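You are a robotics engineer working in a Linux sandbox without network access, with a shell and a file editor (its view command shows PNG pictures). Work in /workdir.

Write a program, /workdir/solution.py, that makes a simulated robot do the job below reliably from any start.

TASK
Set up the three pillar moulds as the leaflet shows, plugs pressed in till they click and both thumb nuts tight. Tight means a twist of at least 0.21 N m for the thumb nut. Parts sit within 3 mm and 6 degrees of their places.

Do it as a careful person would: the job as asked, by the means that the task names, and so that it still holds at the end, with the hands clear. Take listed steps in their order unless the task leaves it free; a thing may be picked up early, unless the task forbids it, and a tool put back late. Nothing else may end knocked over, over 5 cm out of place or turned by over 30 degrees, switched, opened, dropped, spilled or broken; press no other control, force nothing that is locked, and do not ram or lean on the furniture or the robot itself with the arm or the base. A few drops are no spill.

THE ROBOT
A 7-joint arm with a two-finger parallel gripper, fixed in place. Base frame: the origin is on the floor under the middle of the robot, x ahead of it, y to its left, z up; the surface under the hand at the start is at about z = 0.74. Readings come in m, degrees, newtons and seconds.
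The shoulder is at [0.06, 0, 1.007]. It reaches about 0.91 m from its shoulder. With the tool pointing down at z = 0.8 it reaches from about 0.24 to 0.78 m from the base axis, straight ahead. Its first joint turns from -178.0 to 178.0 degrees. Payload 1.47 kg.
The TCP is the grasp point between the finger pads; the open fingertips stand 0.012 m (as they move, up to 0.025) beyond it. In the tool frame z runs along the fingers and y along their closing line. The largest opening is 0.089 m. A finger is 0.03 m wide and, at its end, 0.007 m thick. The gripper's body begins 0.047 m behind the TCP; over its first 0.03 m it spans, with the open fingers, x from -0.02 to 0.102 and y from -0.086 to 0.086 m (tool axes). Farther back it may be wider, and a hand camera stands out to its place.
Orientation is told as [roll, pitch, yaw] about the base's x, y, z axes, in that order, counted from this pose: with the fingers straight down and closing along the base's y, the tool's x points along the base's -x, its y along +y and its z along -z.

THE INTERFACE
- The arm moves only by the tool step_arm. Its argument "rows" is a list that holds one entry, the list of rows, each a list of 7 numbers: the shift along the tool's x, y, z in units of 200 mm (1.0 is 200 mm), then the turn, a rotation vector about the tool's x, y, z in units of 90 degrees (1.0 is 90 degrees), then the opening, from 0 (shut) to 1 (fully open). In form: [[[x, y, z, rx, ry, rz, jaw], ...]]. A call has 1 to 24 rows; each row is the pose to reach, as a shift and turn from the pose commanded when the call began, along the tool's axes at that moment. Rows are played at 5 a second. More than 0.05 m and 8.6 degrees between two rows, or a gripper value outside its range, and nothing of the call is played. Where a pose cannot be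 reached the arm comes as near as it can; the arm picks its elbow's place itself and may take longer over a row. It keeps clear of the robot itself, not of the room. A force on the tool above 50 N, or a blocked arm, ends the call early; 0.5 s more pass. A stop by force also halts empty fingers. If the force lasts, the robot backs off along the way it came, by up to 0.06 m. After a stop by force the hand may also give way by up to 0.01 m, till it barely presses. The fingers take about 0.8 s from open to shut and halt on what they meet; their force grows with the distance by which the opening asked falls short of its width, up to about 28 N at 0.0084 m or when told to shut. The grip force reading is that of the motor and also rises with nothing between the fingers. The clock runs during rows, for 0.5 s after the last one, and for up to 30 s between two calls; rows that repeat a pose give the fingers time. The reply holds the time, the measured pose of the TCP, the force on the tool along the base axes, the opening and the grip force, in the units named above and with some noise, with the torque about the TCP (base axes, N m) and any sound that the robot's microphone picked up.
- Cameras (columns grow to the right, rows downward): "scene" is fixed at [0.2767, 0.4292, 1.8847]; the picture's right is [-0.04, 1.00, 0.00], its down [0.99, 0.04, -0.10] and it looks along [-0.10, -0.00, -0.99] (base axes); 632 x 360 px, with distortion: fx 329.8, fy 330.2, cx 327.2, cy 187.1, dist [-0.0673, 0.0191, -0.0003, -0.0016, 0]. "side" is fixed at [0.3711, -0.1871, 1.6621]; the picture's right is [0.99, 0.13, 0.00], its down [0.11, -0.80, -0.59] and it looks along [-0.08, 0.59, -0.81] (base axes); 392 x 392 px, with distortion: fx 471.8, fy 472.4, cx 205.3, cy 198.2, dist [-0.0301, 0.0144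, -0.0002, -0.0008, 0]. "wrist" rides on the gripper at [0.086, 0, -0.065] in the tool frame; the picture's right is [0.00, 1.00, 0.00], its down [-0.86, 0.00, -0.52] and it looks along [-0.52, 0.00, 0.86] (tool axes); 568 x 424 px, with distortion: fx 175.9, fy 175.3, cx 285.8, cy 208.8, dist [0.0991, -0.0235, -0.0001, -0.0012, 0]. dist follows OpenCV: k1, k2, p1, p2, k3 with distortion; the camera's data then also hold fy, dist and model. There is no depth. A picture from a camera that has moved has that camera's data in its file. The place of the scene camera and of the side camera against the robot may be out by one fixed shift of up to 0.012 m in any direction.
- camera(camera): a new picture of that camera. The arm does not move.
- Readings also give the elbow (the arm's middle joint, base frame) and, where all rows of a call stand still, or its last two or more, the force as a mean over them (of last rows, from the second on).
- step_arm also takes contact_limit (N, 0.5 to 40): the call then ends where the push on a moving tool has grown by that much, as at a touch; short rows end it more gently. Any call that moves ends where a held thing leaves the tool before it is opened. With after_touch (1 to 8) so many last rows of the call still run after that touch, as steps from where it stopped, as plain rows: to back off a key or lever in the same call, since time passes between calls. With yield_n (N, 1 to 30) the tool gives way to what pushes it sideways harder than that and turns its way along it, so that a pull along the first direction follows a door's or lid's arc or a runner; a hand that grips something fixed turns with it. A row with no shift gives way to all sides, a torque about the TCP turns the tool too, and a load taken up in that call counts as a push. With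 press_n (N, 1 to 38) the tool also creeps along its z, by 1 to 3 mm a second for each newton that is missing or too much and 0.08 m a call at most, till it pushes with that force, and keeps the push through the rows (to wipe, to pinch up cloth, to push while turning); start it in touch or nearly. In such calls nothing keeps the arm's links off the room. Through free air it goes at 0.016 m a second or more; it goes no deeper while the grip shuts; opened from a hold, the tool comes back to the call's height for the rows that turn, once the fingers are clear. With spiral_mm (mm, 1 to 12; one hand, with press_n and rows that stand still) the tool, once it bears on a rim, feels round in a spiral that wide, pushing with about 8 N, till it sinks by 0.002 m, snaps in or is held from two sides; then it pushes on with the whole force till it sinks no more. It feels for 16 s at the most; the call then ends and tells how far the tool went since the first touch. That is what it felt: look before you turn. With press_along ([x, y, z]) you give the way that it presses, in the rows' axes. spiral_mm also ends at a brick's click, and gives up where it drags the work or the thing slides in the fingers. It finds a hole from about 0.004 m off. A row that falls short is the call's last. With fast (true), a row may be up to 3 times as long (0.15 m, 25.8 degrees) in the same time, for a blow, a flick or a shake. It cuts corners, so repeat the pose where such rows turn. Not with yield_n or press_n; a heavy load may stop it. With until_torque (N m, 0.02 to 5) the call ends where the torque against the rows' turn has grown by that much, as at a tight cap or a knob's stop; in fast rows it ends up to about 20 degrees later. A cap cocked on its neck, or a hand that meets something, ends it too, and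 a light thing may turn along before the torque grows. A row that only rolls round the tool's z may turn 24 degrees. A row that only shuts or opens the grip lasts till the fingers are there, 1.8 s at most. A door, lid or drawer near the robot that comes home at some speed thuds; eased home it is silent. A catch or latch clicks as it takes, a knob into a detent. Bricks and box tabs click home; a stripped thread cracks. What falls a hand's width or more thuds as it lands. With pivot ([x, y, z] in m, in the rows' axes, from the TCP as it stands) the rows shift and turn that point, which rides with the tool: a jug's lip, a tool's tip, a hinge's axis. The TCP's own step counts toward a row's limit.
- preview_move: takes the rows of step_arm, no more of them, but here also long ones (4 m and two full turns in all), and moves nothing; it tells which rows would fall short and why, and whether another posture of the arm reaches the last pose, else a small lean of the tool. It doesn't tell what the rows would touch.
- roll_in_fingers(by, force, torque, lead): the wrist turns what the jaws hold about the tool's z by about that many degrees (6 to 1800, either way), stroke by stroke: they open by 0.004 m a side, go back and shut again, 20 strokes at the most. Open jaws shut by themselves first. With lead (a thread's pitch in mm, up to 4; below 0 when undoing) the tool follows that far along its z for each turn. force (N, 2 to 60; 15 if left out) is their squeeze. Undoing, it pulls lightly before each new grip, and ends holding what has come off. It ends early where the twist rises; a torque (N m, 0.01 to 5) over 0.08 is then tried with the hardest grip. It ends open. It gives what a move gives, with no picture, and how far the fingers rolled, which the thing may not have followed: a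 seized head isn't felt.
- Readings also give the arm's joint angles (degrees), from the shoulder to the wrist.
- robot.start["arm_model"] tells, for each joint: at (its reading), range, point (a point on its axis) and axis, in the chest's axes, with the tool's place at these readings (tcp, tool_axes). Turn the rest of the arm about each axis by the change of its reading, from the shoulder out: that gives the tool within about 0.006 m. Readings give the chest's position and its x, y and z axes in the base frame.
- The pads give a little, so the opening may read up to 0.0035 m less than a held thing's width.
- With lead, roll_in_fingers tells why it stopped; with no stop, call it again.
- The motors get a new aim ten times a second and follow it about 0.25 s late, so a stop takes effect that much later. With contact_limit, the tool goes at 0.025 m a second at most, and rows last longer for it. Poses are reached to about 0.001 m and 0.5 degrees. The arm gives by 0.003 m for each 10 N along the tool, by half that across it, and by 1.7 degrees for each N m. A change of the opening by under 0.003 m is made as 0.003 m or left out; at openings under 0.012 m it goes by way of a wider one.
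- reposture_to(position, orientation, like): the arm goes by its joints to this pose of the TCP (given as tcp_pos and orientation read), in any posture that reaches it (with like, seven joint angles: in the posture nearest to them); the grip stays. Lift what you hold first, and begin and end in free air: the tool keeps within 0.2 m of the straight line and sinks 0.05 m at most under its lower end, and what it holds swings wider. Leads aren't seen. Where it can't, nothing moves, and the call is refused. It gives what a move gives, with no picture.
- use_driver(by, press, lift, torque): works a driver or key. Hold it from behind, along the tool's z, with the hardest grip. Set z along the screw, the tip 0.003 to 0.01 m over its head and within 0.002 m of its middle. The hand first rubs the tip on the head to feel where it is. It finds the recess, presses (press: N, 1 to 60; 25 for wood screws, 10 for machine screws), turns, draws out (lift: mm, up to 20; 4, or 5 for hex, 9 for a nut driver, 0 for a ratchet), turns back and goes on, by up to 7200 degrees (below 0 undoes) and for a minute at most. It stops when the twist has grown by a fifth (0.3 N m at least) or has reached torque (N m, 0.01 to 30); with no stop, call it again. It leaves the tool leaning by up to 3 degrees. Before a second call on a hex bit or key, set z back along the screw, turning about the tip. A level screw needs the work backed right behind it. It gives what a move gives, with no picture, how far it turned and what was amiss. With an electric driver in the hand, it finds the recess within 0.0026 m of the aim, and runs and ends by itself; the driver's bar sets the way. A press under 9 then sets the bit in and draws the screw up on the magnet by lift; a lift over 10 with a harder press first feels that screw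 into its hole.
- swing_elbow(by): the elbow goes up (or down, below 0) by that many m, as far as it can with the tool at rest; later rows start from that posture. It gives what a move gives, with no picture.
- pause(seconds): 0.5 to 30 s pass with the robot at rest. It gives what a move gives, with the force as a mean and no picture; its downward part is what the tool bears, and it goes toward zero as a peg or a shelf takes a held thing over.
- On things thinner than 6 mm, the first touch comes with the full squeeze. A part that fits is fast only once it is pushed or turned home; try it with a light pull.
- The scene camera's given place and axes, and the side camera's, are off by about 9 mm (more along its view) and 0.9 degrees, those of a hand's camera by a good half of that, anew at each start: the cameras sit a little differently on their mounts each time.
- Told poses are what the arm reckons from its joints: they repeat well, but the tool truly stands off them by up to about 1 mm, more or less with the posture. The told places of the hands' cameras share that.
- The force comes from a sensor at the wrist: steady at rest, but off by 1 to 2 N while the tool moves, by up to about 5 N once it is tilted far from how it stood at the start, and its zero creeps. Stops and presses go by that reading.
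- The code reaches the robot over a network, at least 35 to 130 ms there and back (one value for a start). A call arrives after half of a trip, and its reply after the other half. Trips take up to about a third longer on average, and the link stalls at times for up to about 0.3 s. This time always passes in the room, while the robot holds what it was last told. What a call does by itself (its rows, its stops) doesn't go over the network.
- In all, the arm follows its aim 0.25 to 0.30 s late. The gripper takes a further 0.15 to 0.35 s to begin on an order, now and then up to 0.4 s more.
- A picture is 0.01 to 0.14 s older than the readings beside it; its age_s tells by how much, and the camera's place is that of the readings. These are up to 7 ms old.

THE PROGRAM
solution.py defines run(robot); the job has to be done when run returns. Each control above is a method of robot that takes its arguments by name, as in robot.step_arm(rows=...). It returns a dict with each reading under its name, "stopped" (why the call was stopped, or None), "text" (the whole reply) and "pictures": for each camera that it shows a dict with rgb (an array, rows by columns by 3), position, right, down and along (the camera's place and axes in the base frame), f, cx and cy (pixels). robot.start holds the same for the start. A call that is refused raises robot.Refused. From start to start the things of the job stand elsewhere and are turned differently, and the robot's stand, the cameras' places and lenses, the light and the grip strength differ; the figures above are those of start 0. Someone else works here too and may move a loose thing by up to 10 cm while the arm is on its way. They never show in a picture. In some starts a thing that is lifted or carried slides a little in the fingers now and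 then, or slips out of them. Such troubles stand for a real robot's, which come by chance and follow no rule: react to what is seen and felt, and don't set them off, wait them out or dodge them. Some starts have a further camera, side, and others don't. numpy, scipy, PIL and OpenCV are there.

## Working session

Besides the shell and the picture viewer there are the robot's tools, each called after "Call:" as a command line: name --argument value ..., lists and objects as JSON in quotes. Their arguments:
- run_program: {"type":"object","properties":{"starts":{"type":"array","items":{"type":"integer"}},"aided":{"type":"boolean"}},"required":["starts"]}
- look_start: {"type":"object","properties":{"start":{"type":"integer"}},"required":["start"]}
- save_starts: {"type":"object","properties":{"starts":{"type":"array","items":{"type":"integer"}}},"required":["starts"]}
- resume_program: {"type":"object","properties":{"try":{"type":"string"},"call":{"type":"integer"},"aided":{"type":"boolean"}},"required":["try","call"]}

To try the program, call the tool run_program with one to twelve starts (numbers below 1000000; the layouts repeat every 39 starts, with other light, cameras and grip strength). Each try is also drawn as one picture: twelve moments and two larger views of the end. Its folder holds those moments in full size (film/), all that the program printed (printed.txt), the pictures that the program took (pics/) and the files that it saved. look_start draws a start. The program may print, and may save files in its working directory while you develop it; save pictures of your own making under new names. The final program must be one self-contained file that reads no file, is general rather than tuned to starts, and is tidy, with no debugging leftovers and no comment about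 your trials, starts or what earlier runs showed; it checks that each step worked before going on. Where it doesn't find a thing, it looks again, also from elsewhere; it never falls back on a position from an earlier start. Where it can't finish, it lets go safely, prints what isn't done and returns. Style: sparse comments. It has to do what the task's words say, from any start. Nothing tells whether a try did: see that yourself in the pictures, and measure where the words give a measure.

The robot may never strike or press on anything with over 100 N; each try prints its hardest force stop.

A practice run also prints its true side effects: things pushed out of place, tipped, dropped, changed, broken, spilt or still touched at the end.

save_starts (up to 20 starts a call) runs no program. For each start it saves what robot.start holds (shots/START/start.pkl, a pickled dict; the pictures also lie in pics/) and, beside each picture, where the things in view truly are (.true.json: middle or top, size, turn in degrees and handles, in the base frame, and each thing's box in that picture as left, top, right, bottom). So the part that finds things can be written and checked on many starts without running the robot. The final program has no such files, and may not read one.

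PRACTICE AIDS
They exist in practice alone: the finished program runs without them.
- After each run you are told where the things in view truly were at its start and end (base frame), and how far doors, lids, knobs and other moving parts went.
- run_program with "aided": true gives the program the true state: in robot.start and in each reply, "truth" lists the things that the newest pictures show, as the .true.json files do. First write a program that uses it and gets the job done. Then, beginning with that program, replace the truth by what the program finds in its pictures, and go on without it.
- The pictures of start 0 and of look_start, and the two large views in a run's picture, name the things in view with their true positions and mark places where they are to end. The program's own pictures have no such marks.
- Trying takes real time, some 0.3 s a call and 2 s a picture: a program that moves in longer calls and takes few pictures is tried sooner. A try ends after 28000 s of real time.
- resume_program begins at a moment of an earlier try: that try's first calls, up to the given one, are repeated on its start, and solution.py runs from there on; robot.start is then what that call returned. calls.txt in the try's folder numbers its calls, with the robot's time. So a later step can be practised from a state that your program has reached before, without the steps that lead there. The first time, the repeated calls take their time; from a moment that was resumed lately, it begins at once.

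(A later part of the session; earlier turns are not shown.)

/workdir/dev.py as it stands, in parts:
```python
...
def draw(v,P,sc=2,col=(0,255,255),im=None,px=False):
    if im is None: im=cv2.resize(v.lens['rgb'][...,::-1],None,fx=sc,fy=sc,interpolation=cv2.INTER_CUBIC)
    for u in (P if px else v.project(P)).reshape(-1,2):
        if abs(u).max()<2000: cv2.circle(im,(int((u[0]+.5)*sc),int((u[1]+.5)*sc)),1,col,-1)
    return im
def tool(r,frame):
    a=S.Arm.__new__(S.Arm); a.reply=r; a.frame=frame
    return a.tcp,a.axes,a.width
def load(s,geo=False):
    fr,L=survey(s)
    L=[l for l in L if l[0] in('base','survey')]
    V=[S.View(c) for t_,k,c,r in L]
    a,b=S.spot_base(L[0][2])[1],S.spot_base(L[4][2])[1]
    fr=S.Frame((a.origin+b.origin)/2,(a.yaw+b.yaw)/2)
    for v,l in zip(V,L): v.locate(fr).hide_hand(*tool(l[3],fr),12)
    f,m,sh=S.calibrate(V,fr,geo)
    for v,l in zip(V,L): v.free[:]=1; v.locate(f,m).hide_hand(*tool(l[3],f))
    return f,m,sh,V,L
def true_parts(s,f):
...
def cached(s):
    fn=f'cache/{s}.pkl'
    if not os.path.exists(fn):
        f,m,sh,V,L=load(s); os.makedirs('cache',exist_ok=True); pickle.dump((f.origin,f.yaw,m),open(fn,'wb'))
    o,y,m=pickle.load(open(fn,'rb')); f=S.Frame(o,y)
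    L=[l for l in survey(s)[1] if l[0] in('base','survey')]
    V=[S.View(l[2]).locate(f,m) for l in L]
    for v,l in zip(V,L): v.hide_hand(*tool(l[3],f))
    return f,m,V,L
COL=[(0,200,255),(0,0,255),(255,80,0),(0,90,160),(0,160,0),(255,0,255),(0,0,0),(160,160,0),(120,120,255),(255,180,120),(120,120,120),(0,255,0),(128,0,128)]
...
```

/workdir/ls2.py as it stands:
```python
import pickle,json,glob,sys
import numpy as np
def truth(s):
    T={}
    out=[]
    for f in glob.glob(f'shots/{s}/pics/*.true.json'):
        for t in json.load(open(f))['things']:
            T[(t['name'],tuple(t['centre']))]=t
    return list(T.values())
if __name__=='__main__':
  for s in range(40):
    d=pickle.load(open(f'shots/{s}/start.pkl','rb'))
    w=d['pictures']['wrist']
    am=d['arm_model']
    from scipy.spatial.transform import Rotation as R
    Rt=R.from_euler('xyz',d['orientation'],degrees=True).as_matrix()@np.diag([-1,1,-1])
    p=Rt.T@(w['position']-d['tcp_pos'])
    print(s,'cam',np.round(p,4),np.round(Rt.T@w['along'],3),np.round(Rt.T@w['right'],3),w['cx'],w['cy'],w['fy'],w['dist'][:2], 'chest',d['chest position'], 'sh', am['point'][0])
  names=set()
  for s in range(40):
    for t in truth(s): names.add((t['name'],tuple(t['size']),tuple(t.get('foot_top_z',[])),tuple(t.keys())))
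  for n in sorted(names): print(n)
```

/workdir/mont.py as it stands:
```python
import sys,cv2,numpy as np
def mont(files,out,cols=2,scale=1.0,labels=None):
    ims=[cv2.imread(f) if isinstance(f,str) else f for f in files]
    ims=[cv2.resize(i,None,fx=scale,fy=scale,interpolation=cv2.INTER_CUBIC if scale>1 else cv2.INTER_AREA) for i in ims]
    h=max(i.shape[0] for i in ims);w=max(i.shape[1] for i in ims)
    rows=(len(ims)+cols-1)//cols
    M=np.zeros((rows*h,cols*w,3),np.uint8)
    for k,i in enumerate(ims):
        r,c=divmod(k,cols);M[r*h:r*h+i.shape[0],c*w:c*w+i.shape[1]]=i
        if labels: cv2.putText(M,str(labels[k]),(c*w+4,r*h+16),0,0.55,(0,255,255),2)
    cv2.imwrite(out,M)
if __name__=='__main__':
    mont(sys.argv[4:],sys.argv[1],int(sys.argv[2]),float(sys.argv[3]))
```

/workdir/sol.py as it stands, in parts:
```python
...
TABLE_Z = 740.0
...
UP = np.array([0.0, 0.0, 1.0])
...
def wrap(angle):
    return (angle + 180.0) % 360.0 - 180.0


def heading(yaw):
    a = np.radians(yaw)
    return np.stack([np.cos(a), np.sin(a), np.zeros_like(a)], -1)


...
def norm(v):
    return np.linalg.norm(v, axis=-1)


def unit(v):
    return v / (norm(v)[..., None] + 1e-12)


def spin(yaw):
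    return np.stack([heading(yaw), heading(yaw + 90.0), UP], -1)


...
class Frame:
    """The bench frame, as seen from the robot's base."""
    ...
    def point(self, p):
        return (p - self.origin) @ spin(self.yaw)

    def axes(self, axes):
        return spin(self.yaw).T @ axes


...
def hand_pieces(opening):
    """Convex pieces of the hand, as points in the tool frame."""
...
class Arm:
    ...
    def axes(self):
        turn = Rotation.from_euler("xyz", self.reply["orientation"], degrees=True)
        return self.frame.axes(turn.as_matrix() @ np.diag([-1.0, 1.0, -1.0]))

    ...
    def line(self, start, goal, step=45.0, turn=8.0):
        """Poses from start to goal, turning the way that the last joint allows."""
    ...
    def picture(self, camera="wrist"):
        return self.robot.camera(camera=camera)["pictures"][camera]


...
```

View /workdir/v/a.png

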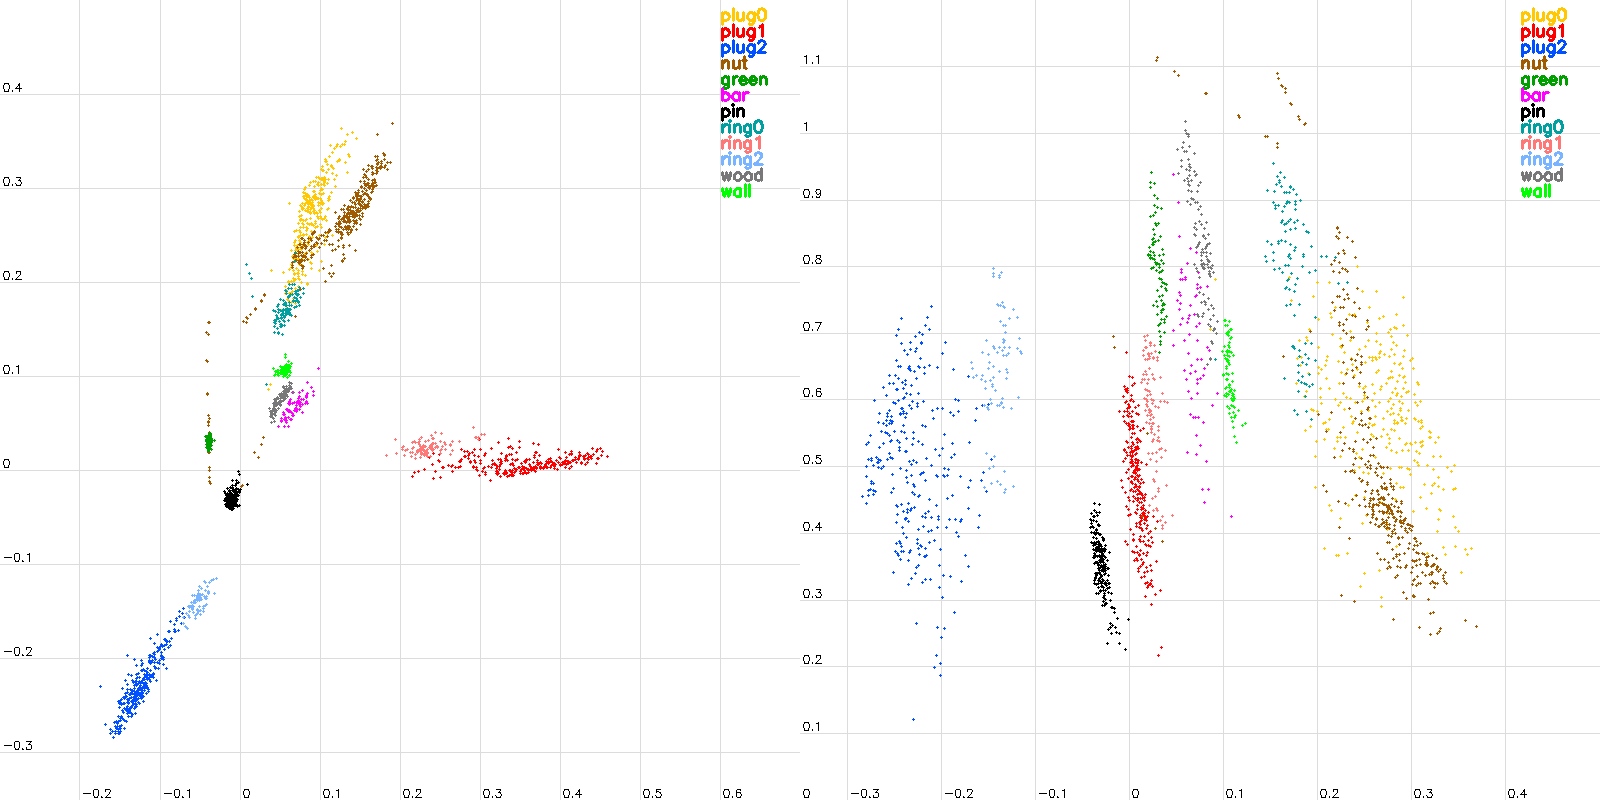

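```bash
cd /workdir && cat > src/b_view.py <<'EOF'

# ---------------------------------------------------------------- pictures

class View:
    """A picture and the place of its camera in the bench frame."""

    def __init__(self, picture):
        self.lens = picture
        self.image = cv2.GaussianBlur(picture["rgb"].astype(np.float32), (0, 0), 0.6) / 200
        self.told_position = np.array(picture["position"]) * 1000
        u, _, vt = np.linalg.svd(np.stack([picture["right"], picture["down"], picture["along"]], 1))
        self.told_axes = u @ vt
        self.free = np.ones(self.image.shape[:2], np.float32)

    def locate(self, frame, mount=np.zeros(6)):
        """mount: how the camera sits off its told place, in mm and mrad."""
        self.position = frame.point(self.told_position + self.told_axes @ mount[:3])
        self.axes = frame.axes(self.told_axes @ Rotation.from_rotvec(mount[3:] / 1000).as_matrix())
        return self

    def project(self, points):
        local = (points - self.position) @ self.axes
        depth = np.maximum(local[..., 2], 1.0)
        x, y = local[..., 0] / depth, local[..., 1] / depth
        k1, k2, p1, p2, k3 = self.lens["dist"]
        r2 = np.minimum(x * x + y * y, 4.5)
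        gain = 1 + r2 * (k1 + r2 * (k2 + r2 * k3))
        column = x * gain + 2 * p1 * x * y + p2 * (r2 + 2 * x * x)
        row = y * gain + p1 * (r2 + 2 * y * y) + 2 * p2 * x * y
        return np.stack([self.lens["f"] * column + self.lens["cx"],
                         self.lens["fy"] * row + self.lens["cy"]], -1) - 0.5

    def sample(self, pixels, image=None):
        image = self.image if image is None else image
        grid = np.clip(pixels, -99, 9999).astype(np.float32).reshape(len(pixels), -1, 2)
        values = cv2.remap(image, grid[..., 0], grid[..., 1], cv2.INTER_LINEAR)
        return values.reshape(pixels.shape[:-1] + image.shape[2:])

    def colours(self, points):
        """The colours at these points, and whether the points are in view."""
        pixels = self.project(points)
        return self.sample(pixels), self.sample(pixels, self.free) > 0.99

    def hide(self, points, margin=3):
        """Marks what lies behind a convex thing as unseen."""
        points = points[(points - self.position) @ self.axes[:, 2] > 12]
        if len(points) > 2:
            hull = cv2.convexHull(np.int32(self.project(points)))
            cv2.fillConvexPoly(self.free, hull, 0)
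            cv2.polylines(self.free, [hull], True, 0, 2 * margin)

    def hide_hand(self, tcp, axes, opening, margin=3):
        for piece in hand_pieces(round(opening))[:9]:
            self.hide(tcp + piece @ axes.T, margin)

    def balance(self):
        """Scales the colours so that the table is white."""
        rgb, seen = self.colours(plane_grid(np.arange(-470, 470, 6), np.arange(-105, 195, 6), 0))
        if seen.sum() > 20:
            rgb = rgb[seen]
            brightness = rgb.mean(1)
            low, high = np.percentile(brightness, [55, 85])
            self.image /= np.median(rgb[(brightness >= low) & (brightness <= high)], axis=0)


def plane_grid(xs, ys, z):
    x, y = np.meshgrid(xs, ys)
    return np.stack([x, y, np.full(x.shape, z)], -1).astype(float)


# An outline is an array of rows: point, tangent, outward direction, tint. The tint weighs the
# colours so that they are higher inside than outside; rows with no tint don't count.

DARK = np.array([-1, -1, -1]) / 3


def circle(centre, radius, tint=DARK, count=32):
    outward = heading(np.arange(count) * 360.0 / count)
    return np.hstack([centre + radius * outward, np.cross(UP, outward), outward, np.tile(tint, (count, 1))])


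def segment(a, b, outward, tint=DARK, count=8):
    a, b = np.array(a, float), np.array(b, float)
    return np.hstack([np.linspace(a, b, count), np.tile([*unit(b - a), *outward, *tint], (count, 1))])


def flanks(view, low, high, radius, tint=DARK, count=8):
    """The two sides of a rod, as the camera sees them."""
    axis = unit(high - low)
    towards = np.cross(axis, np.cross(view.position - low, axis))
    lean = min(radius / norm(towards), 1.0)
    sides = [lean * unit(towards) + side * np.sqrt(1 - lean ** 2) * unit(np.cross(axis, towards))
             for side in (-1, 1)]
    return np.vstack([segment(low + radius * out, high + radius * out, out, tint, count) for out in sides])


def only(outline, rows):
    outline[:, 9:] *= np.reshape(rows, (-1, 1))
    return outline


def far_side(view, outline):
    return only(outline, (unit(view.position - outline[:, :3]) * outline[:, 6:9]).sum(1) < -0.15)


def silhouette(view, foot, stack, tint):
    """The outer edge of a stack of upright cylinders, each (radius, bottom, top)."""
    parts = [circle(foot + z * UP, radius, tint) for radius, *ends in stack for z in ends]
    parts += [flanks(view, foot + (low + 2) * UP, foot + (high - 2) * UP, radius, tint, 4)
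              for radius, low, high in stack if high - low > 13]
    outline = np.vstack(parts)
    rays = outline[:, :3] + 0.3 * outline[:, 6:9] - view.position
    for radius, *ends in stack:
        a, b = ((view.position - foot + rays * (foot[2] + z - view.position[2]) / rays[:, 2:])[:, :2] for z in ends)
        nearest = np.clip((a * (a - b)).sum(1) / (norm(a - b) ** 2 + 1e-9), 0, 1)
        only(outline, norm(a + nearest[:, None] * (b - a)) > radius)
    return outline


def find_edges(view, outline, reach):
    """The strongest edge across each point of an outline: pixels, normals and contrasts."""
    points, along, outward, tint = np.split(outline, 4, axis=1)
    pixels = view.project(points)
    tangent = unit(view.project(points + 0.1 * along) - pixels)
    normal = tangent[:, ::-1] * [1, -1]
    normal *= np.sign(((view.project(points + 0.1 * outward) - pixels) * normal).sum(1))[:, None]
    steps = np.arange(-reach - 1, reach + 1.01, 0.25)
    rays = pixels[:, None] + steps[:, None] * normal[:, None]
    rgb = sum(view.sample(rays + side * tangent[:, None]) for side in (-0.7, 0, 0.7)) / 3
    profile = (rgb * tint[:, None]).sum(2)
    drop, steps = profile[:, :-6] - profile[:, 6:], steps[3:-3]
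    best = drop.argmax(1)
    inner = np.clip(best, 1, len(steps) - 2)
    before, peak, after = (drop[np.arange(len(points)), inner + k] for k in (-1, 0, 1))
    offset = steps[inner] + 0.125 * np.clip((before - after) / (before - 2 * peak + after - 1e-9), -2, 2)
    usable = tint.any(1) & (view.sample(rays, view.free).min(1) > 0.99)
    return pixels + offset[:, None] * normal, normal, np.where(usable, peak * (best == inner), np.nan)


def fit_outline(views, start, outline, reaches, hold=0.01):
    """Fits the values so that outline(values, view) lies on edges in all the views.

    hold ties them to the start. Returns them and the share of the outline that lies on edges.
    """
    values = np.array(start, float)
    hold = hold * np.ones(len(values))
    for reach in reaches:
        edges = [find_edges(view, outline(values, view), reach) for view in views]

        def misfit(trial):
            return np.concatenate([
                ((view.project(outline(trial, view)[:, :3]) - pixels) * normal).sum(1)[contrast > 0.025]
                for view, (pixels, normal, contrast) in zip(views, edges)])

        error = misfit(values)
        slope = np.stack([(misfit(values + step) - error) / 0.02 for step in 0.02 * np.eye(len(values))], 1)
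        change = np.zeros(len(values))
        for _ in range(8):
            weighted = slope.T / (1 + ((error + slope @ change) / max(0.5, reach / 5)) ** 2)
            change = -np.linalg.solve(weighted @ slope + np.diag(hold ** 2),
                                      weighted @ error + hold ** 2 * (values - start))
        values = values + change
    seen = sum(np.isfinite(contrast).sum() for _, _, contrast in edges)
    fit_outline.error = misfit(values)
    return values, (abs(misfit(values)) < 1.2).sum() / max(seen, 12)


# ---------------------------------------------------------------- the base and the camera's mount

BASE_HALF = (130.0, 35.0)
BASE_TOP = 12.0
SOCKET_X = (-66.0, -5.0, 62.0)
SOCKET_BORE = (13.2, 17.2, 21.2)
SOCKET_TOP = 19.0
POST_X = (-112.0, 112.0)
POST_TOP = 128.0
POST_RADIUS = 4.0


def spot_base(view):
    """The dark green base in one view: how far its size is off, and its frame."""
    view.locate(Frame(np.array([0.0, 0.0, TABLE_Z]), 0.0))
    xs, ys = np.arange(-300, 900, 2.0), np.arange(-800, 800, 2.0)
    rgb, _ = view.colours(plane_grid(xs, ys, BASE_TOP))
    red, green, blue = np.moveaxis(cv2.GaussianBlur(rgb, (0, 0), 1), -1, 0)
    mask = np.uint8((green > 1.08 * red + 0.01) & (blue > 0.85 * red) & (green > 0.95 * blue))
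    mask = cv2.morphologyEx(mask, cv2.MORPH_CLOSE, np.ones((7, 7), np.uint8))
    mask = cv2.morphologyEx(mask, cv2.MORPH_OPEN, np.ones((5, 5), np.uint8))
    best = (np.inf, None)
    for contour in cv2.findContours(mask, cv2.RETR_EXTERNAL, cv2.CHAIN_APPROX_NONE)[0]:
        (column, row), (length, width), yaw = cv2.minAreaRect(contour)
        if length < width:
            length, width, yaw = width, length, yaw + 90
        error = abs(2 * length - 270) + abs(2 * width - 80)
        origin = np.array([xs[0] + 2 * column, ys[0] + 2 * row, TABLE_Z])
        if heading(yaw + 90) @ origin < 0:
            yaw += 180
        if error < best[0]:
            best = (error, Frame(origin, wrap(yaw)))
    return best


def plate_outline(eye):
    """The base plate's outer edge as seen from about eye."""
    x, y = BASE_HALF
    parts = []
    for side in (-1, 1):
        z = 0 if eye[1] * side > y else BASE_TOP
        parts.append(segment([4 - x, side * y, z], [x - 4, side * y, z], [0, side, 0], count=40))
        z = 0 if eye[0] * side > x else BASE_TOP
        parts += [segment([side * x, half * 16, z], [side * x, half * (y - 2), z], [side, 0, 0], count=6)
                  for half in (-1, 1)]
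    return np.vstack(parts)


def fittings_outline(view):
    """The sockets' bores and the tops of the posts."""
    parts = [far_side(view, circle([x, 0, SOCKET_TOP], bore)) for x, bore in zip(SOCKET_X, SOCKET_BORE)]
    for x in POST_X:
        top = np.array([x, 0, POST_TOP])
        post = np.vstack([flanks(view, top - 50 * UP, top - 2 * UP, POST_RADIUS),
                          far_side(view, circle(top, POST_RADIUS, count=24))])
        parts.append(only(post, norm((view.position - top)[:2]) > 50))
    return np.vstack(parts)


def calibrate(views, frame):
    """The base's frame, the hand camera's mount and the fit's quality, from views of the base."""
    plates = {view: plate_outline(view.locate(frame).position) for view in views}

    def framed(values):
        return Frame(frame.origin + [values[6], values[7], 0], frame.yaw + values[8] / 10)

    def plate(values, view):
        return plates[view.locate(framed(values), values[:6])]

    def whole(values, view):
        return np.vstack([plate(values, view), fittings_outline(view)])

    values, _ = fit_outline(views, np.zeros(9), plate, (20, 14, 9, 6, 4))
    values, share = fit_outline(views, values, whole, (3, 2, 2))
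    return framed(values), values[:6], share

EOF
cat > src/c_things.py <<'EOF'

# ---------------------------------------------------------------- the things on the table

COLOURS = ("yellow", "red", "blue")
TINTS = np.array([[0, 0, -1.0], [0, -1.0, 0], [-1.0, 0, 0]])
RING_TINTS = np.array([[0, 1.0, -1.0], [1.0, -1.0, 0], [-1.0, 0, 1.0]])
PLUG_FOOT, PLUG_FLANGE, PLUG_HEIGHT = 7.0, 12.5, 25.0
TUBE_HEIGHT, TUBE_WALL = 80.0, 2.7
BAR_HALF, BAR_HEIGHT = (125.0, 9.0), 14.0
NUT_RADIUS, NUT_HEIGHT = 14.0, 15.0
PIN_LENGTH, PIN_HEAD, PIN_RADIUS, PIN_FOOT = 117.0, 19.0, 7.5, 8.0
BLOCK_HALF, BLOCK_HEIGHT = (65.0, 25.0), 40.0
LEAFLET_HALF, LEAFLET_DEPTH, LEAFLET_HEIGHT = 210.0, 92.0, 300.0


@dataclass(eq=False)
class Part:
    kind: str
    size: int = 0
    at: np.ndarray = None       # the middle of its underside
    yaw: float = 0.0
    seated: bool = False

    def __str__(self):
        which = {"plug": COLOURS, "tube": ("slim", "medium", "wide")}.get(self.kind)
        return f"{which[self.size]} {self.kind}" if which else self.kind

    @property
    def stack(self):
        """Its shape as cylinders (radius, bottom, top); the last one is gripped."""
        more = 4.0 * self.size
        return {"plug": [(12 + more, 0, PLUG_FOOT), (19 + more, PLUG_FOOT, PLUG_FLANGE),
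                         (14.5 + more, PLUG_FLANGE, PLUG_HEIGHT)],
                "tube": [(18 + more, 0, TUBE_HEIGHT)],
                "bar": [(BAR_HALF[1], 0, BAR_HEIGHT)],
                "nut": [(NUT_RADIUS, 0, NUT_HEIGHT)],
                "pin": [(PIN_RADIUS, PIN_LENGTH - PIN_HEAD, PIN_LENGTH)]}[self.kind]

    @property
    def radius(self):
        return max(radius for radius, _, _ in self.stack)

    @property
    def height(self):
        return self.stack[-1][2]

    @property
    def width(self):
        return 2 * self.stack[-1][0]

    def outline(self, view):
        top = self.at + self.height * UP
        if self.kind == "tube":
            return circle(top, self.radius - TUBE_WALL, count=48)
        if self.kind == "bar":
            along = heading(self.yaw)
            return np.vstack([circle(top + x * along, 8.7, tint, 16) for x, tint in zip(SOCKET_X, RING_TINTS)]
                             + [circle(top + x * along, 4.6, DARK, 16) for x in POST_X])
        return silhouette(view, self.at, self.stack, DARK if self.kind == "pin" else TINTS[self.size * (self.kind == "plug")])


@dataclass
class Leaflet:
    at: np.ndarray              # the middle of its front foot edge
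    yaw: float

    def local(self, points):
        return (points - self.at) @ spin(self.yaw)

    def ahead(self, local):
        """How far points lie in front of its leaning face."""
        return local @ unit(np.array([0, -LEAFLET_HEIGHT, LEAFLET_DEPTH]))

    def distance(self, points):
        local = self.local(points)
        gaps = np.stack([self.ahead(local), abs(local[..., 0]) - LEAFLET_HALF, local[..., 2] - LEAFLET_HEIGHT], -1)
        return norm(np.maximum(gaps, 0)) + np.minimum(gaps.max(-1), 0)

    def covers(self, eye, points):
        eye, points = self.local(eye), self.local(points)
        near, far = self.ahead(eye), self.ahead(points)
        across = eye[0] + (points[..., 0] - eye[0]) * near / np.maximum(near - far, 1e-6)
        return (far < 4) & (np.minimum(abs(across), abs(points[..., 0])) < LEAFLET_HALF + 2)


def leaflet_edges(values, count=10):
    """Points up the leaflet's two leaning side edges, for any array of (x, y, yaw)."""
    values = np.asarray(values, float)[..., None, :]
    rise = np.tile(np.linspace(0.2, 0.8, count), 2)[:, None]
    outward = heading(values[..., 2]) * np.repeat([-1, 1], count)[:, None]
    slope = heading(values[..., 2] + 90) * LEAFLET_DEPTH + UP * LEAFLET_HEIGHT
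    return values * [1, 1, 0] + LEAFLET_HALF * outward + rise * slope, unit(slope) + 0 * outward, outward


def find_leaflet(views):
    """The leaflet stands out pale against the tan wall."""
    guesses = np.stack(np.meshgrid(np.arange(-200, 201, 8), np.arange(40, 170, 8), np.arange(-14, 15, 2)), -1)
    guesses = guesses.reshape(-1, 3)
    points, _, outward = leaflet_edges(guesses, 4)
    score = 0
    for view in views:
        (inner, seen), (outer, seen_too) = (view.colours(points + side * outward) for side in (-7, 7))
        contrast = np.clip(chroma(outer)[1] - chroma(inner)[1], -0.06, 0.06)
        score += (contrast * seen * seen_too).sum(1)

    def outline(values, view):
        points, along, outward = leaflet_edges(values)
        in_front = ((view.position - points) * outward).sum(1) < -20
        return only(np.hstack([points, along, outward, np.tile([-1.0, 0, 1.0], (len(points), 1))]), in_front)

    values, share = fit_outline(views, guesses[score.argmax()], outline, (10, 6, 3, 2))
    return Leaflet(np.array([*values[:2], 0]), values[2]), share


def find_table(views, leaflet):
    """The white table's left, right, front and back edges; the wall rises from the last."""
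    def outline(values, view):
        left, right, front, back = values
        edges = np.vstack([segment([left, -90, 0], [left, 180, 0], [1, 0, 0], count=16),
                           segment([right, -90, 0], [right, 180, 0], [-1, 0, 0], TINTS[0], 16),
                           segment([-460, front, 0], [460, front, 0], [0, 1, 0], count=40),
                           segment([-460, back, 0], [460, back, 0], [0, -1, 0], TINTS[0], 60)])
        return only(edges, ~leaflet.covers(view.position, edges[:, :3]))

    return fit_outline(views, [-485, 485, -115, 205], outline, (20, 10, 4, 2))


def chroma(rgb):
    """Red against green, and green against blue."""
    total = rgb.sum(-1) + 0.05
    return (rgb[..., 0] - rgb[..., 1]) / total, (rgb[..., 1] - rgb[..., 2]) / total


def ramp(value, low, high):
    return np.clip((value - low) / (high - low), 0, 1)


def looks(colour, rgb):
    """How much each pixel has this colour, from 0 to 1."""
    redness, yellowness = chroma(rgb)
    if colour == "yellow":
        return ramp(yellowness, 0.11, 0.16) * ramp(yellowness - redness, 0.0, 0.05)
    if colour == "red":
        return ramp(redness - yellowness, 0.08, 0.16)
    if colour == "blue":
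        return ramp(-yellowness, 0.06, 0.11)
    return ramp(rgb.mean(-1), 0.6, 0.45) * ramp(abs(redness), 0.07, 0.045) * ramp(abs(yellowness + 0.01), 0.09, 0.06)


def ring_kernel(inner, outer, step):
    half = int(outer / step) + 1
    offsets = plane_grid(*[step * np.arange(-half, half + 1)] * 2, 0)
    weight = ramp(norm(offsets), inner - step / 2, inner + step / 2) * ramp(norm(offsets), outer + step / 2, outer - step / 2)
    return np.float32(weight / weight.sum()), np.float32(unit(offsets))


def smooth(image, kernel):
    return cv2.filter2D(np.float32(image), -1, kernel, borderType=cv2.BORDER_CONSTANT)


def blob(colour, radius, gap):
    """Scores a patch of one colour with other colours round it."""
    def score(rgb, seen, step):
        mask = looks(colour, rgb) * seen
        disc, ring = ring_kernel(-9, radius - 1, step)[0], ring_kernel(radius + gap, radius + gap + 5, step)[0]
        support = smooth(seen, disc)
        return smooth(mask, disc) / (support + 0.01) - smooth(mask, ring) / (smooth(seen, ring) + 0.01), support
    return score


def rim(radius):
    """Scores a grey ring that is darker inside."""
    def score(rgb, seen, step):
        grey = np.log(rgb.mean(-1) + 0.1)
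        slope = np.stack([cv2.Sobel(grey, -1, *order) / 8 / step for order in ((1, 0), (0, 1))], -1)
        slope *= (seen / np.hypot(norm(slope), 0.03))[..., None]
        ring, outward = ring_kernel(radius - TUBE_WALL - 1, radius - TUBE_WALL + 0.5, step)
        rise = sum(smooth(slope[..., k], ring * outward[..., k]) for k in (0, 1))
        redness, yellowness = chroma(rgb)
        tinted = np.maximum(ramp(abs(redness), 0.03, 0.06), ramp(abs(yellowness), 0.05, 0.1)) * seen
        support = smooth(seen, ring)
        return (rise - smooth(tinted, ring_kernel(radius - TUBE_WALL + 0.5, radius - 0.5, step)[0])) / (support + 0.01), support
    return score


def score_map(views, leaflet, grid, score):
    """A score over a level grid, averaged over the views; steep ones count most."""
    total = weights = 0
    for view in views:
        rgb, seen = view.colours(grid)
        value, support = score(rgb, seen & ~leaflet.covers(view.position, grid), grid[0, 1, 0] - grid[0, 0, 0])
        weight = ramp(support, 0.5, 0.9) * unit(view.position - grid)[..., 2] ** 4
        total, weights = total + weight * value, weights + weight
    return total / (weights + 0.02)


def spot(part, views, leaflet, area, others=()):
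    """The likeliest place of a part within (x0, x1, y0, y1), apart from the others: score, part."""
    def grid_at(z, step=2.0, margin=32):
        return plane_grid(np.arange(area[0] - margin, area[1] + margin, step),
                          np.arange(area[2] - margin, area[3] + margin, step), part.at[2] + z)

    if part.kind == "bar":
        grid = grid_at(BAR_HEIGHT, margin=90)
        yellow, score, blue = (score_map(views, leaflet, grid, blob(colour, 8, 3)) for colour in COLOURS)
    else:
        grid, scorer = {
            "plug": lambda: (grid_at(PLUG_FLANGE), blob(COLOURS[part.size], part.radius, 4)),
            "tube": lambda: (grid_at(TUBE_HEIGHT, 1.0), rim(part.radius)),
            "nut": lambda: (grid_at(NUT_HEIGHT / 2), blob("yellow", NUT_RADIUS, 2)),
            "pin": lambda: (grid_at(PIN_LENGTH - PIN_HEAD / 2), blob("black", PIN_RADIUS, 6)),
        }[part.kind]()
        score = score_map(views, leaflet, grid, scorer)
    x, y = grid[..., 0], grid[..., 1]
    score[(x < area[0]) | (x > area[1]) | (y < area[2]) | (y > area[3])] = -1
    for other in others:
        if other.kind != "bar":
            score[norm((grid - other.at)[..., :2]) < other.radius + part.radius - 4] = -1
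    if part.kind != "bar":
        best = np.unravel_index(score.argmax(), score.shape)
        return score[best], replace(part, at=np.array([x[best], y[best], part.at[2]]))

    cells = np.column_stack(np.unravel_index(np.argsort(-score, axis=None)[:60], score.shape))
    yaws = np.arange(-180, 180, 1.0)
    total = score[tuple(cells.T)][:, None]
    for marks, offset in ((yellow, SOCKET_X[0]), (blue, SOCKET_X[2])):
        there = np.float32(cells[:, None, ::-1] + heading(yaws)[:, :2] * (offset - SOCKET_X[1]) / 2)
        total = total + cv2.remap(np.float32(marks), there[..., 0], there[..., 1], cv2.INTER_LINEAR)
    cell, turn = np.unravel_index(total.argmax(), total.shape)
    at = grid[tuple(cells[cell])] - SOCKET_X[1] * heading(yaws[turn]) - BAR_HEIGHT * UP
    return total.max() / 3, replace(part, at=at, yaw=yaws[turn])


def measure(part, views, reaches=(5, 3, 2)):
    """The part's place from its outline in the views that look down on it best: share, part."""
    views = [view for view in views if view.colours(part.outline(view)[:, :3])[1].mean() > 0.5]
    views = sorted(views, key=lambda view: norm(view.position - part.at))[:3]
    if not views:
        return 0.0, part

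    def moved(values):
        return replace(part, at=part.at + [values[0], values[1], 0], yaw=part.yaw + values[2])

    values, share = fit_outline(views, np.zeros(3), lambda values, view: moved(values).outline(view), reaches, 0.05)
    return share, moved(values)

EOF
python3 - <<'EOF'
s=open('/workdir/dev.py').read()
s=s.replace("def load(s,geo=False):","def load(s):").replace("S.calibrate(V,fr,geo)","S.calibrate(V,fr)").replace("S.spot_base(L[0][2])[1],S.spot_base(L[4][2])[1]","S.spot_base(V[0])[1],S.spot_base(V[4])[1]")
s=s.replace("    for v,l in zip(V,L): v.hide_hand(*tool(l[3],f))\n    return f,m,V,L","    for v,l in zip(V,L): v.hide_hand(*tool(l[3],f)); v.balance()\n    return f,m,V,L")
open('/workdir/dev.py','w').write(s)
EOF
cat > t2.py <<'EOF'
from dev import *
for s in map(int,sys.argv[1:]):
    f,m,V,L=cached(s); T=true_parts(s,f); t=time.time()
    lf,sh=S.find_leaflet(V); tb,sh2=S.find_table(V,lf)
    print(s,'mount',m,'leaf',lf.at[:2],round(lf.yaw,1),round(sh,2),[((p-lf.at)[:2],round(y,1)) for p,y in T.get('leaflet',[])],'table',tb,round(sh2,2),round(time.time()-t,1))
    found=[]; line=[]
    for kind,size in [('plug',0),('plug',1),('plug',2),('tube',2),('tube',1),('tube',0),('bar',0),('nut',0),('nut',0),('pin',0),('pin',0),('pin',0)]:
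        p=S.Part(kind,size,np.array([0,0,8.*(kind=='pin')]))
        sc,q=S.spot(p,V[5:],lf,(-590,590,-125,205),found)
        sc2,q2=S.spot(p,V[5:],lf,(-590,590,-125,205),found+[q]) if kind!='bar' else (0,0)
        sh,r=S.measure(q,V); found.append(r)
        tr=T.get(kind+str(size),T.get(kind,[]))
        e=min([(r.at-p)[:2] for p,y in tr],key=S.norm) if tr else np.array([99,99])
        line.append('%s%d %.2f/%.2f %.2f (%.1f,%.1f)%s'%(kind[:2],size,sc,sc2,sh,*e,' %.1f'%S.wrap(r.yaw-tr[0][1]) if kind=='bar' else ''))
    print('   ',' | '.join(line),round(time.time()-t,1))
EOF
rm -rf cache; python3 t2.py 0 17 19 22 35 36
```

```text
0 mount [-0.52  0.27  2.6  -3.49 -5.01  5.67] leaf [-71.46  64.85] 11.6 0.19 [(array([76.9 , 95.25]), np.float64(-1.0))] table [-485.4   485.06 -114.11  207.57] 0.9 0.7
    pl0 0.94/0.58 1.00 (0.1,-0.5) | pl1 0.95/0.38 0.95 (0.6,-0.6) | pl2 0.96/0.10 1.00 (1.2,-0.6) | tu2 0.94/0.40 0.94 (0.6,-1.5) | tu1 0.96/0.28 1.00 (0.2,-0.1) | tu0 0.96/0.32 1.00 (0.5,-0.2) | ba0 0.94/0.00 1.00 (0.4,-1.1) -0.1 | nu0 0.87/0.71 0.78 (-0.1,-1.2) | nu0 0.71/0.46 0.78 (-0.4,-0.3) | pi0 0.90/0.87 0.93 (0.9,-2.2) | pi0 0.87/0.86 0.86 (0.8,-1.0) | pi0 0.86/0.68 0.93 (0.8,-1.3) 19.1
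17 mount [-6.31 -5.35 -1.61  0.36 -8.97 -1.71] leaf [91.87 91.18] -3.0 0.2 [] table [-485.44  486.32 -114.3   207.62] 0.91 0.7
    pl0 0.93/0.55 0.93 (0.2,0.4) | pl1 0.95/0.31 0.98 (-0.6,0.2) | pl2 0.95/0.09 0.97 (-0.9,0.5) | tu2 0.97/0.38 1.00 (-0.4,-0.0) | tu1 0.96/0.40 0.97 (-0.8,-0.6) | tu0 0.97/0.39 0.92 (-0.3,0.8) | ba0 0.95/0.00 1.00 (-0.7,-0.0) -0.2 | nu0 0.86/0.44 0.83 (-1.2,0.7) | nu0 0.44/0.11 0.39 (-8.9,-193.1) | pi0 0.95/0.93 0.79 (0.7,-0.4) | pi0 0.93/0.91 0.80 (-0.4,-0.1) | pi0 0.91/0.64 0.81 (0.4,0.2) 17.8
19 mount [ 1.24  0.96  4.53  4.3  -0.4   6.46] leaf [-114.16   37.46] 5.1 0.08 [(array([42.1 , 95.95]), np.float64(-6.0))] table [-486.25  485.73 -114.07  207.91] 0.9 0.5
    pl0 0.93/0.60 0.96 (-0.3,-0.6) | pl1 0.95/0.22 0.92 (-0.9,-0.4) | pl2 0.97/0.09 1.00 (-0.6,0.2) | tu2 0.96/0.33 0.95 (-0.7,-0.1) | tu1 0.97/0.35 1.00 (-0.1,-0.1) | tu0 0.96/0.39 1.00 (-0.6,-0.4) | ba0 0.94/0.00 1.00 (0.5,0.4) 0.5 | nu0 0.87/0.85 0.72 (1.4,-1.2) | nu0 0.85/0.49 0.86 (0.4,1.2) | pi0 0.89/0.87 0.87 (0.8,-0.1) | pi0 0.87/0.86 0.85 (1.3,-0.0) | pi0 0.86/0.68 0.93 (0.9,-0.8) 17.8
22 mount [-3.41 -0.18 -1.18  2.17 -1.38  9.09] leaf [85.95 60.  ] -8.6 0.32 [(array([-90.65,  92.46]), np.float64(1.0))] table [-485.4   485.37 -114.06  207.62] 0.92 0.6
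    pl0 0.94/0.55 0.93 (0.4,0.9) | pl1 0.95/0.26 0.99 (1.2,0.4) | pl2 0.94/0.09 0.88 (0.6,1.0) | tu2 0.92/0.32 0.91 (0.5,0.7) | tu1 0.96/0.30 1.00 (-0.1,0.0) | tu0 0.97/0.34 0.97 (0.4,1.0) | ba0 0.92/0.00 1.00 (-0.4,0.0) 0.3 | nu0 0.95/0.60 0.89 (0.1,0.2) | nu0 0.60/0.44 0.75 (0.2,0.7) | pi0 0.92/0.89 0.79 (1.2,-0.0) | pi0 0.89/0.85 0.93 (1.4,-0.8) | pi0 0.85/0.71 0.84 (1.1,-0.7) 16.4
35 mount [-3.8   2.76 -4.17 -8.28  2.13 -5.75] leaf [-1.78 91.52] -0.6 0.13 [] table [-486.96  487.52 -114.73  208.38] 0.97 0.8
    pl0 0.96/0.58 0.91 (-1.5,0.7) | pl1 0.95/0.35 0.98 (-0.5,0.7) | pl2 0.96/0.09 0.92 (-1.5,0.6) | tu2 0.96/0.36 0.89 (-1.9,0.6) | tu1 0.97/0.44 0.91 (-1.5,0.8) | tu0 0.95/0.47 0.98 (-2.2,0.5) | ba0 0.92/0.00 0.99 (0.2,0.8) -0.4 | nu0 0.91/0.88 0.76 (-0.1,2.1) | nu0 0.88/0.38 0.86 (0.5,2.0) | pi0 0.92/0.88 0.88 (-0.1,1.2) | pi0 0.88/0.86 0.86 (0.3,0.5) | pi0 0.86/0.68 0.82 (-0.4,-0.1) 18.3
36 mount [-2.04  3.16  7.08 -0.96 -2.64  6.37] leaf [169.82  36.39] -12.5 0.12 [(array([-149.67,  106.52]), np.float64(0.1))] table [-485.75  485.   -114.23  207.32] 0.87 0.6
    pl0 0.92/0.42 1.00 (0.5,0.9) | pl1 0.95/0.26 1.00 (0.4,0.8) | pl2 0.95/0.09 0.83 (0.6,1.8) | tu2 0.92/0.31 1.00 (0.1,0.8) | tu1 0.96/0.28 0.98 (-0.2,0.2) | tu0 0.96/0.38 0.97 (0.3,0.1) | ba0 0.92/0.00 1.00 (-0.7,0.3) -0.1 | nu0 0.66/0.39 0.70 (-1.1,-0.1) | nu0 0.39/0.39 0.38 (-57.9,-195.6) | pi0 0.93/0.90 0.90 (0.4,-1.0) | pi0 0.90/0.70 0.90 (0.7,-0.5) | pi0 0.70/0.63 0.23 (-836.0,-147.8) 16.8
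```

```bash
cd /workdir && cat > t1.py <<'EOF'
from dev import *
ims=[]
for s in (19,36):
    f,m,V,L=cached(s); T=true_parts(s,f); p,y=T['leaflet'][0]; print(p,y)
    at=p-47.5*S.heading(y+90)
    P=S.leaflet_edges([at[0],at[1],y],12)[0]
    B=np.array([[a,b,c] for a in(-210,210) for b in(-47.5,47.5) for c in np.linspace(-150,-140,2)])@S.spin(y).T+p
    for v in (V[2],V[6],V[8],V[10]):
        ims.append(draw(v,B,1,(0,0,255),draw(v,P,1)))
mont(ims,'v/a.png',4,.85)
EOF
python3 t1.py 2>&1 | grep -v Warn
```

```text
[-72.07 133.41 150.  ] -6.036210084174883
[ 20.15 142.91 150.  ] 0.08455591631462767
```

View /workdir/v/a.png

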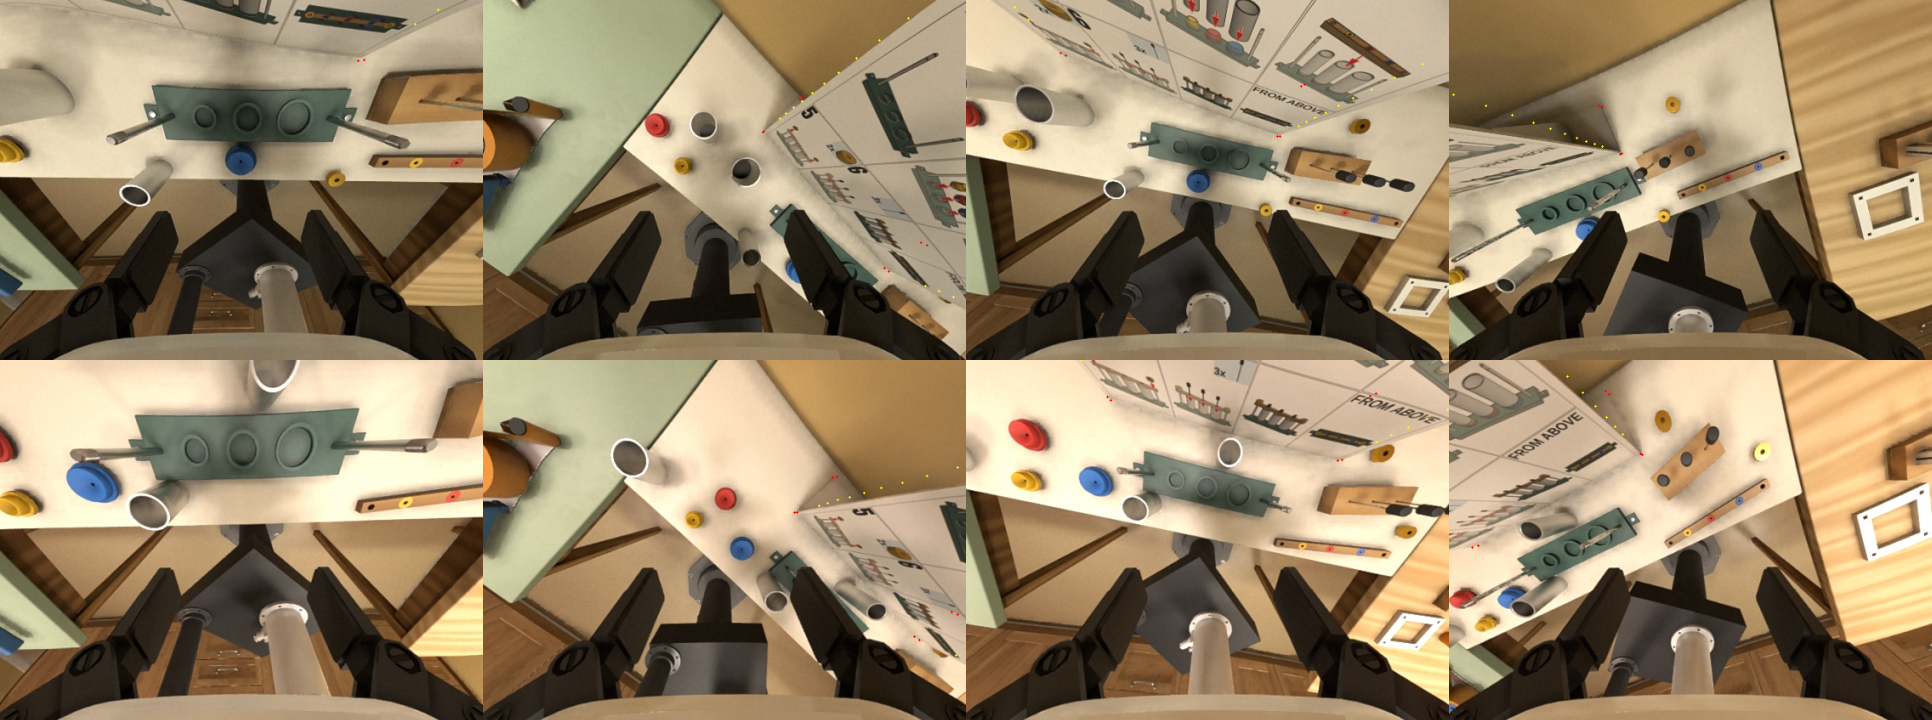

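```bash
cd /workdir && cat > t1.py <<'EOF'
from dev import *
for s in (0,19,22,36):
    f,m,V,L=cached(s); T=true_parts(s,f); p,y=T['leaflet'][0]
    at=p-47.5*S.heading(y+90)
    def ol(x,v):
        S.LEAFLET_DEPTH=x[3]; S.LEAFLET_HALF=x[4]
        P,A,O=S.leaflet_edges(x[:3],20)
        return S.only(np.hstack([P,A,O,np.tile([-1.0,0,1.0],(len(P),1))]),((v.position-P)*O).sum(1)<30)
    for d in (30,45,60):
        x,sh=S.fit_outline(V,[at[0],at[1],y,d,210],ol,(14,8,4,2))
        print(s,at[:2],round(y,1),x,round(sh,2))
f,m,V,L=cached(19)
mont([V[10].lens['rgb'][:260,:300,::-1].copy(),V[11].lens['rgb'][:260,:300,::-1].copy(),V[5].lens['rgb'][:260,268:,::-1].copy()],'v/a.png',3,2)
EOF
python3 t1.py 2>&1 | grep -v Warn
```

```text
0 [  4.61 112.61] -1.0 [ 30.92  79.42   9.68  44.16 190.95] 0.19
0 [  4.61 112.61] -1.0 [ 26.32  78.98   9.55  44.53 195.66] 0.21
0 [  4.61 112.61] -1.0 [ 23.44  83.96   7.69  46.61 197.05] 0.23
19 [-77.06  86.17] -6.0 [-77.23  90.93  -7.04  53.47 209.86] 0.45
19 [-77.06  86.17] -6.0 [-77.18  91.59  -7.28  54.17 209.76] 0.45
19 [-77.06  86.17] -6.0 [-77.18  91.58  -7.29  54.21 209.76] 0.45
22 [ -3.87 104.97] 1.0 [ -0.82 143.17   2.79 -36.63 203.68] 0.19
22 [ -3.87 104.97] 1.0 [ -2.62 149.81   1.62 -32.9  209.51] 0.22
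22 [ -3.87 104.97] 1.0 [ -3.6  150.96   1.6  -35.66 209.48] 0.25
36 [20.22 95.41] 0.1 [ 21.47  94.8   -0.13  41.76 211.28] 0.16
36 [20.22 95.41] 0.1 [ -0.56  53.21   3.14  77.63 180.49] 0.0
36 [20.22 95.41] 0.1 [ 19.94  96.18   2.08  60.06 208.19] 0.28
```

View /workdir/v/a.png

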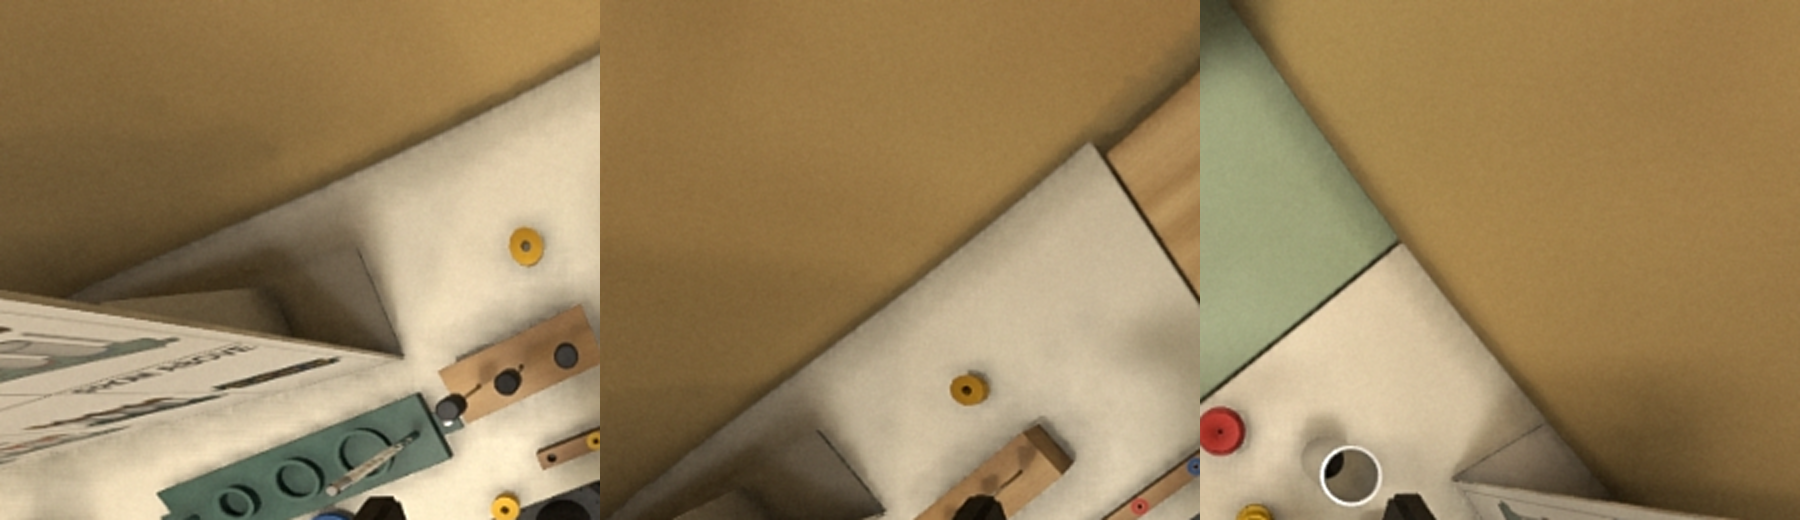

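```bash
cd /workdir && cat > t1.py <<'EOF'
from dev import *
ims=[]
def face(y,yaw,lean,xs,zs):
    x,z=np.meshgrid(xs,zs)
    return np.stack([x,z*lean/300,z],-1)@S.spin(yaw).T+[0,y,0]
def agree(V,y,yaw,lean):
    G=face(y,yaw,lean,np.arange(-120,121,3.),np.arange(15,200,3.)); tot=sq=0
    for v in V:
        rgb,seen=v.colours(G); g=np.log(rgb.mean(-1)+.1); g=g-cv2.GaussianBlur(g,(0,0),4)
        g=np.clip(g,-.15,.15)*cv2.erode(np.float32(seen),np.ones((5,5))); tot=tot+g; sq=sq+g*g
    return (tot**2-sq).sum()
for s in (0,17,19,22,35,36):
    f,m,V,L=cached(s); T=true_parts(s,f); t=time.time()
    W=V[:5]+V[7:10]
    sc={(y,a,53):agree(W,y,a,53) for y in range(60,150,5) for a in range(-12,13,3)}
    b=max(sc,key=sc.get); s0=sc[b]
    sc2={k:agree(W,*k) for k in [(b[0]+dy,b[1]+da,l) for dy in range(-6,7,2) for da in (-2,-1,0,1,2) for l in (45,49,53,57,61)]}
    b=max(sc2,key=sc2.get)
    print(s,b,round(s0),round(sc2[b]),round(np.median(list(sc.values()))),[((p-47.5*S.heading(y+90))[:2],y) for p,y in T.get('leaflet',[])],time.time()-t)
    G=face(*b,np.arange(-400,400,1.),np.arange(300,0,-1.)); tot=n=0
    for v in V:
        rgb,seen=v.colours(G); seen=seen*(S.unit(v.position-G)@S.heading(b[1]-90)>0.2); tot=tot+rgb*seen[...,None]; n=n+seen[...,None]
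    ims.append(np.uint8(np.clip(tot/(n+1e-6)*220,0,255))[...,::-1].copy())
mont(ims,'v/a.png',2,1)
EOF
python3 t1.py 2>&1 | grep -v Warn
```

```text
0 (112, -1, 49) 1135 1197 209 [(array([  4.61, 112.61]), np.float64(-1.005316443545496))] 1.8187146186828613
17 (112, 0, 53) 1188 1364 223 [] 2.4872663021087646
19 (78, -6, 53) 1370 1588 159 [(array([-77.06,  86.17]), np.float64(-6.036210084174883))] 1.928185224533081
22 (105, 1, 49) 1274 1387 254 [(array([ -3.87, 104.97]), np.float64(0.9993480382556186))] 1.738882303237915
35 (112, 0, 53) 1166 1229 279 [] 1.9355783462524414
36 (95, 0, 49) 1079 1093 215 [(array([20.22, 95.41]), np.float64(0.08455591631462767))] 2.088196039199829
```

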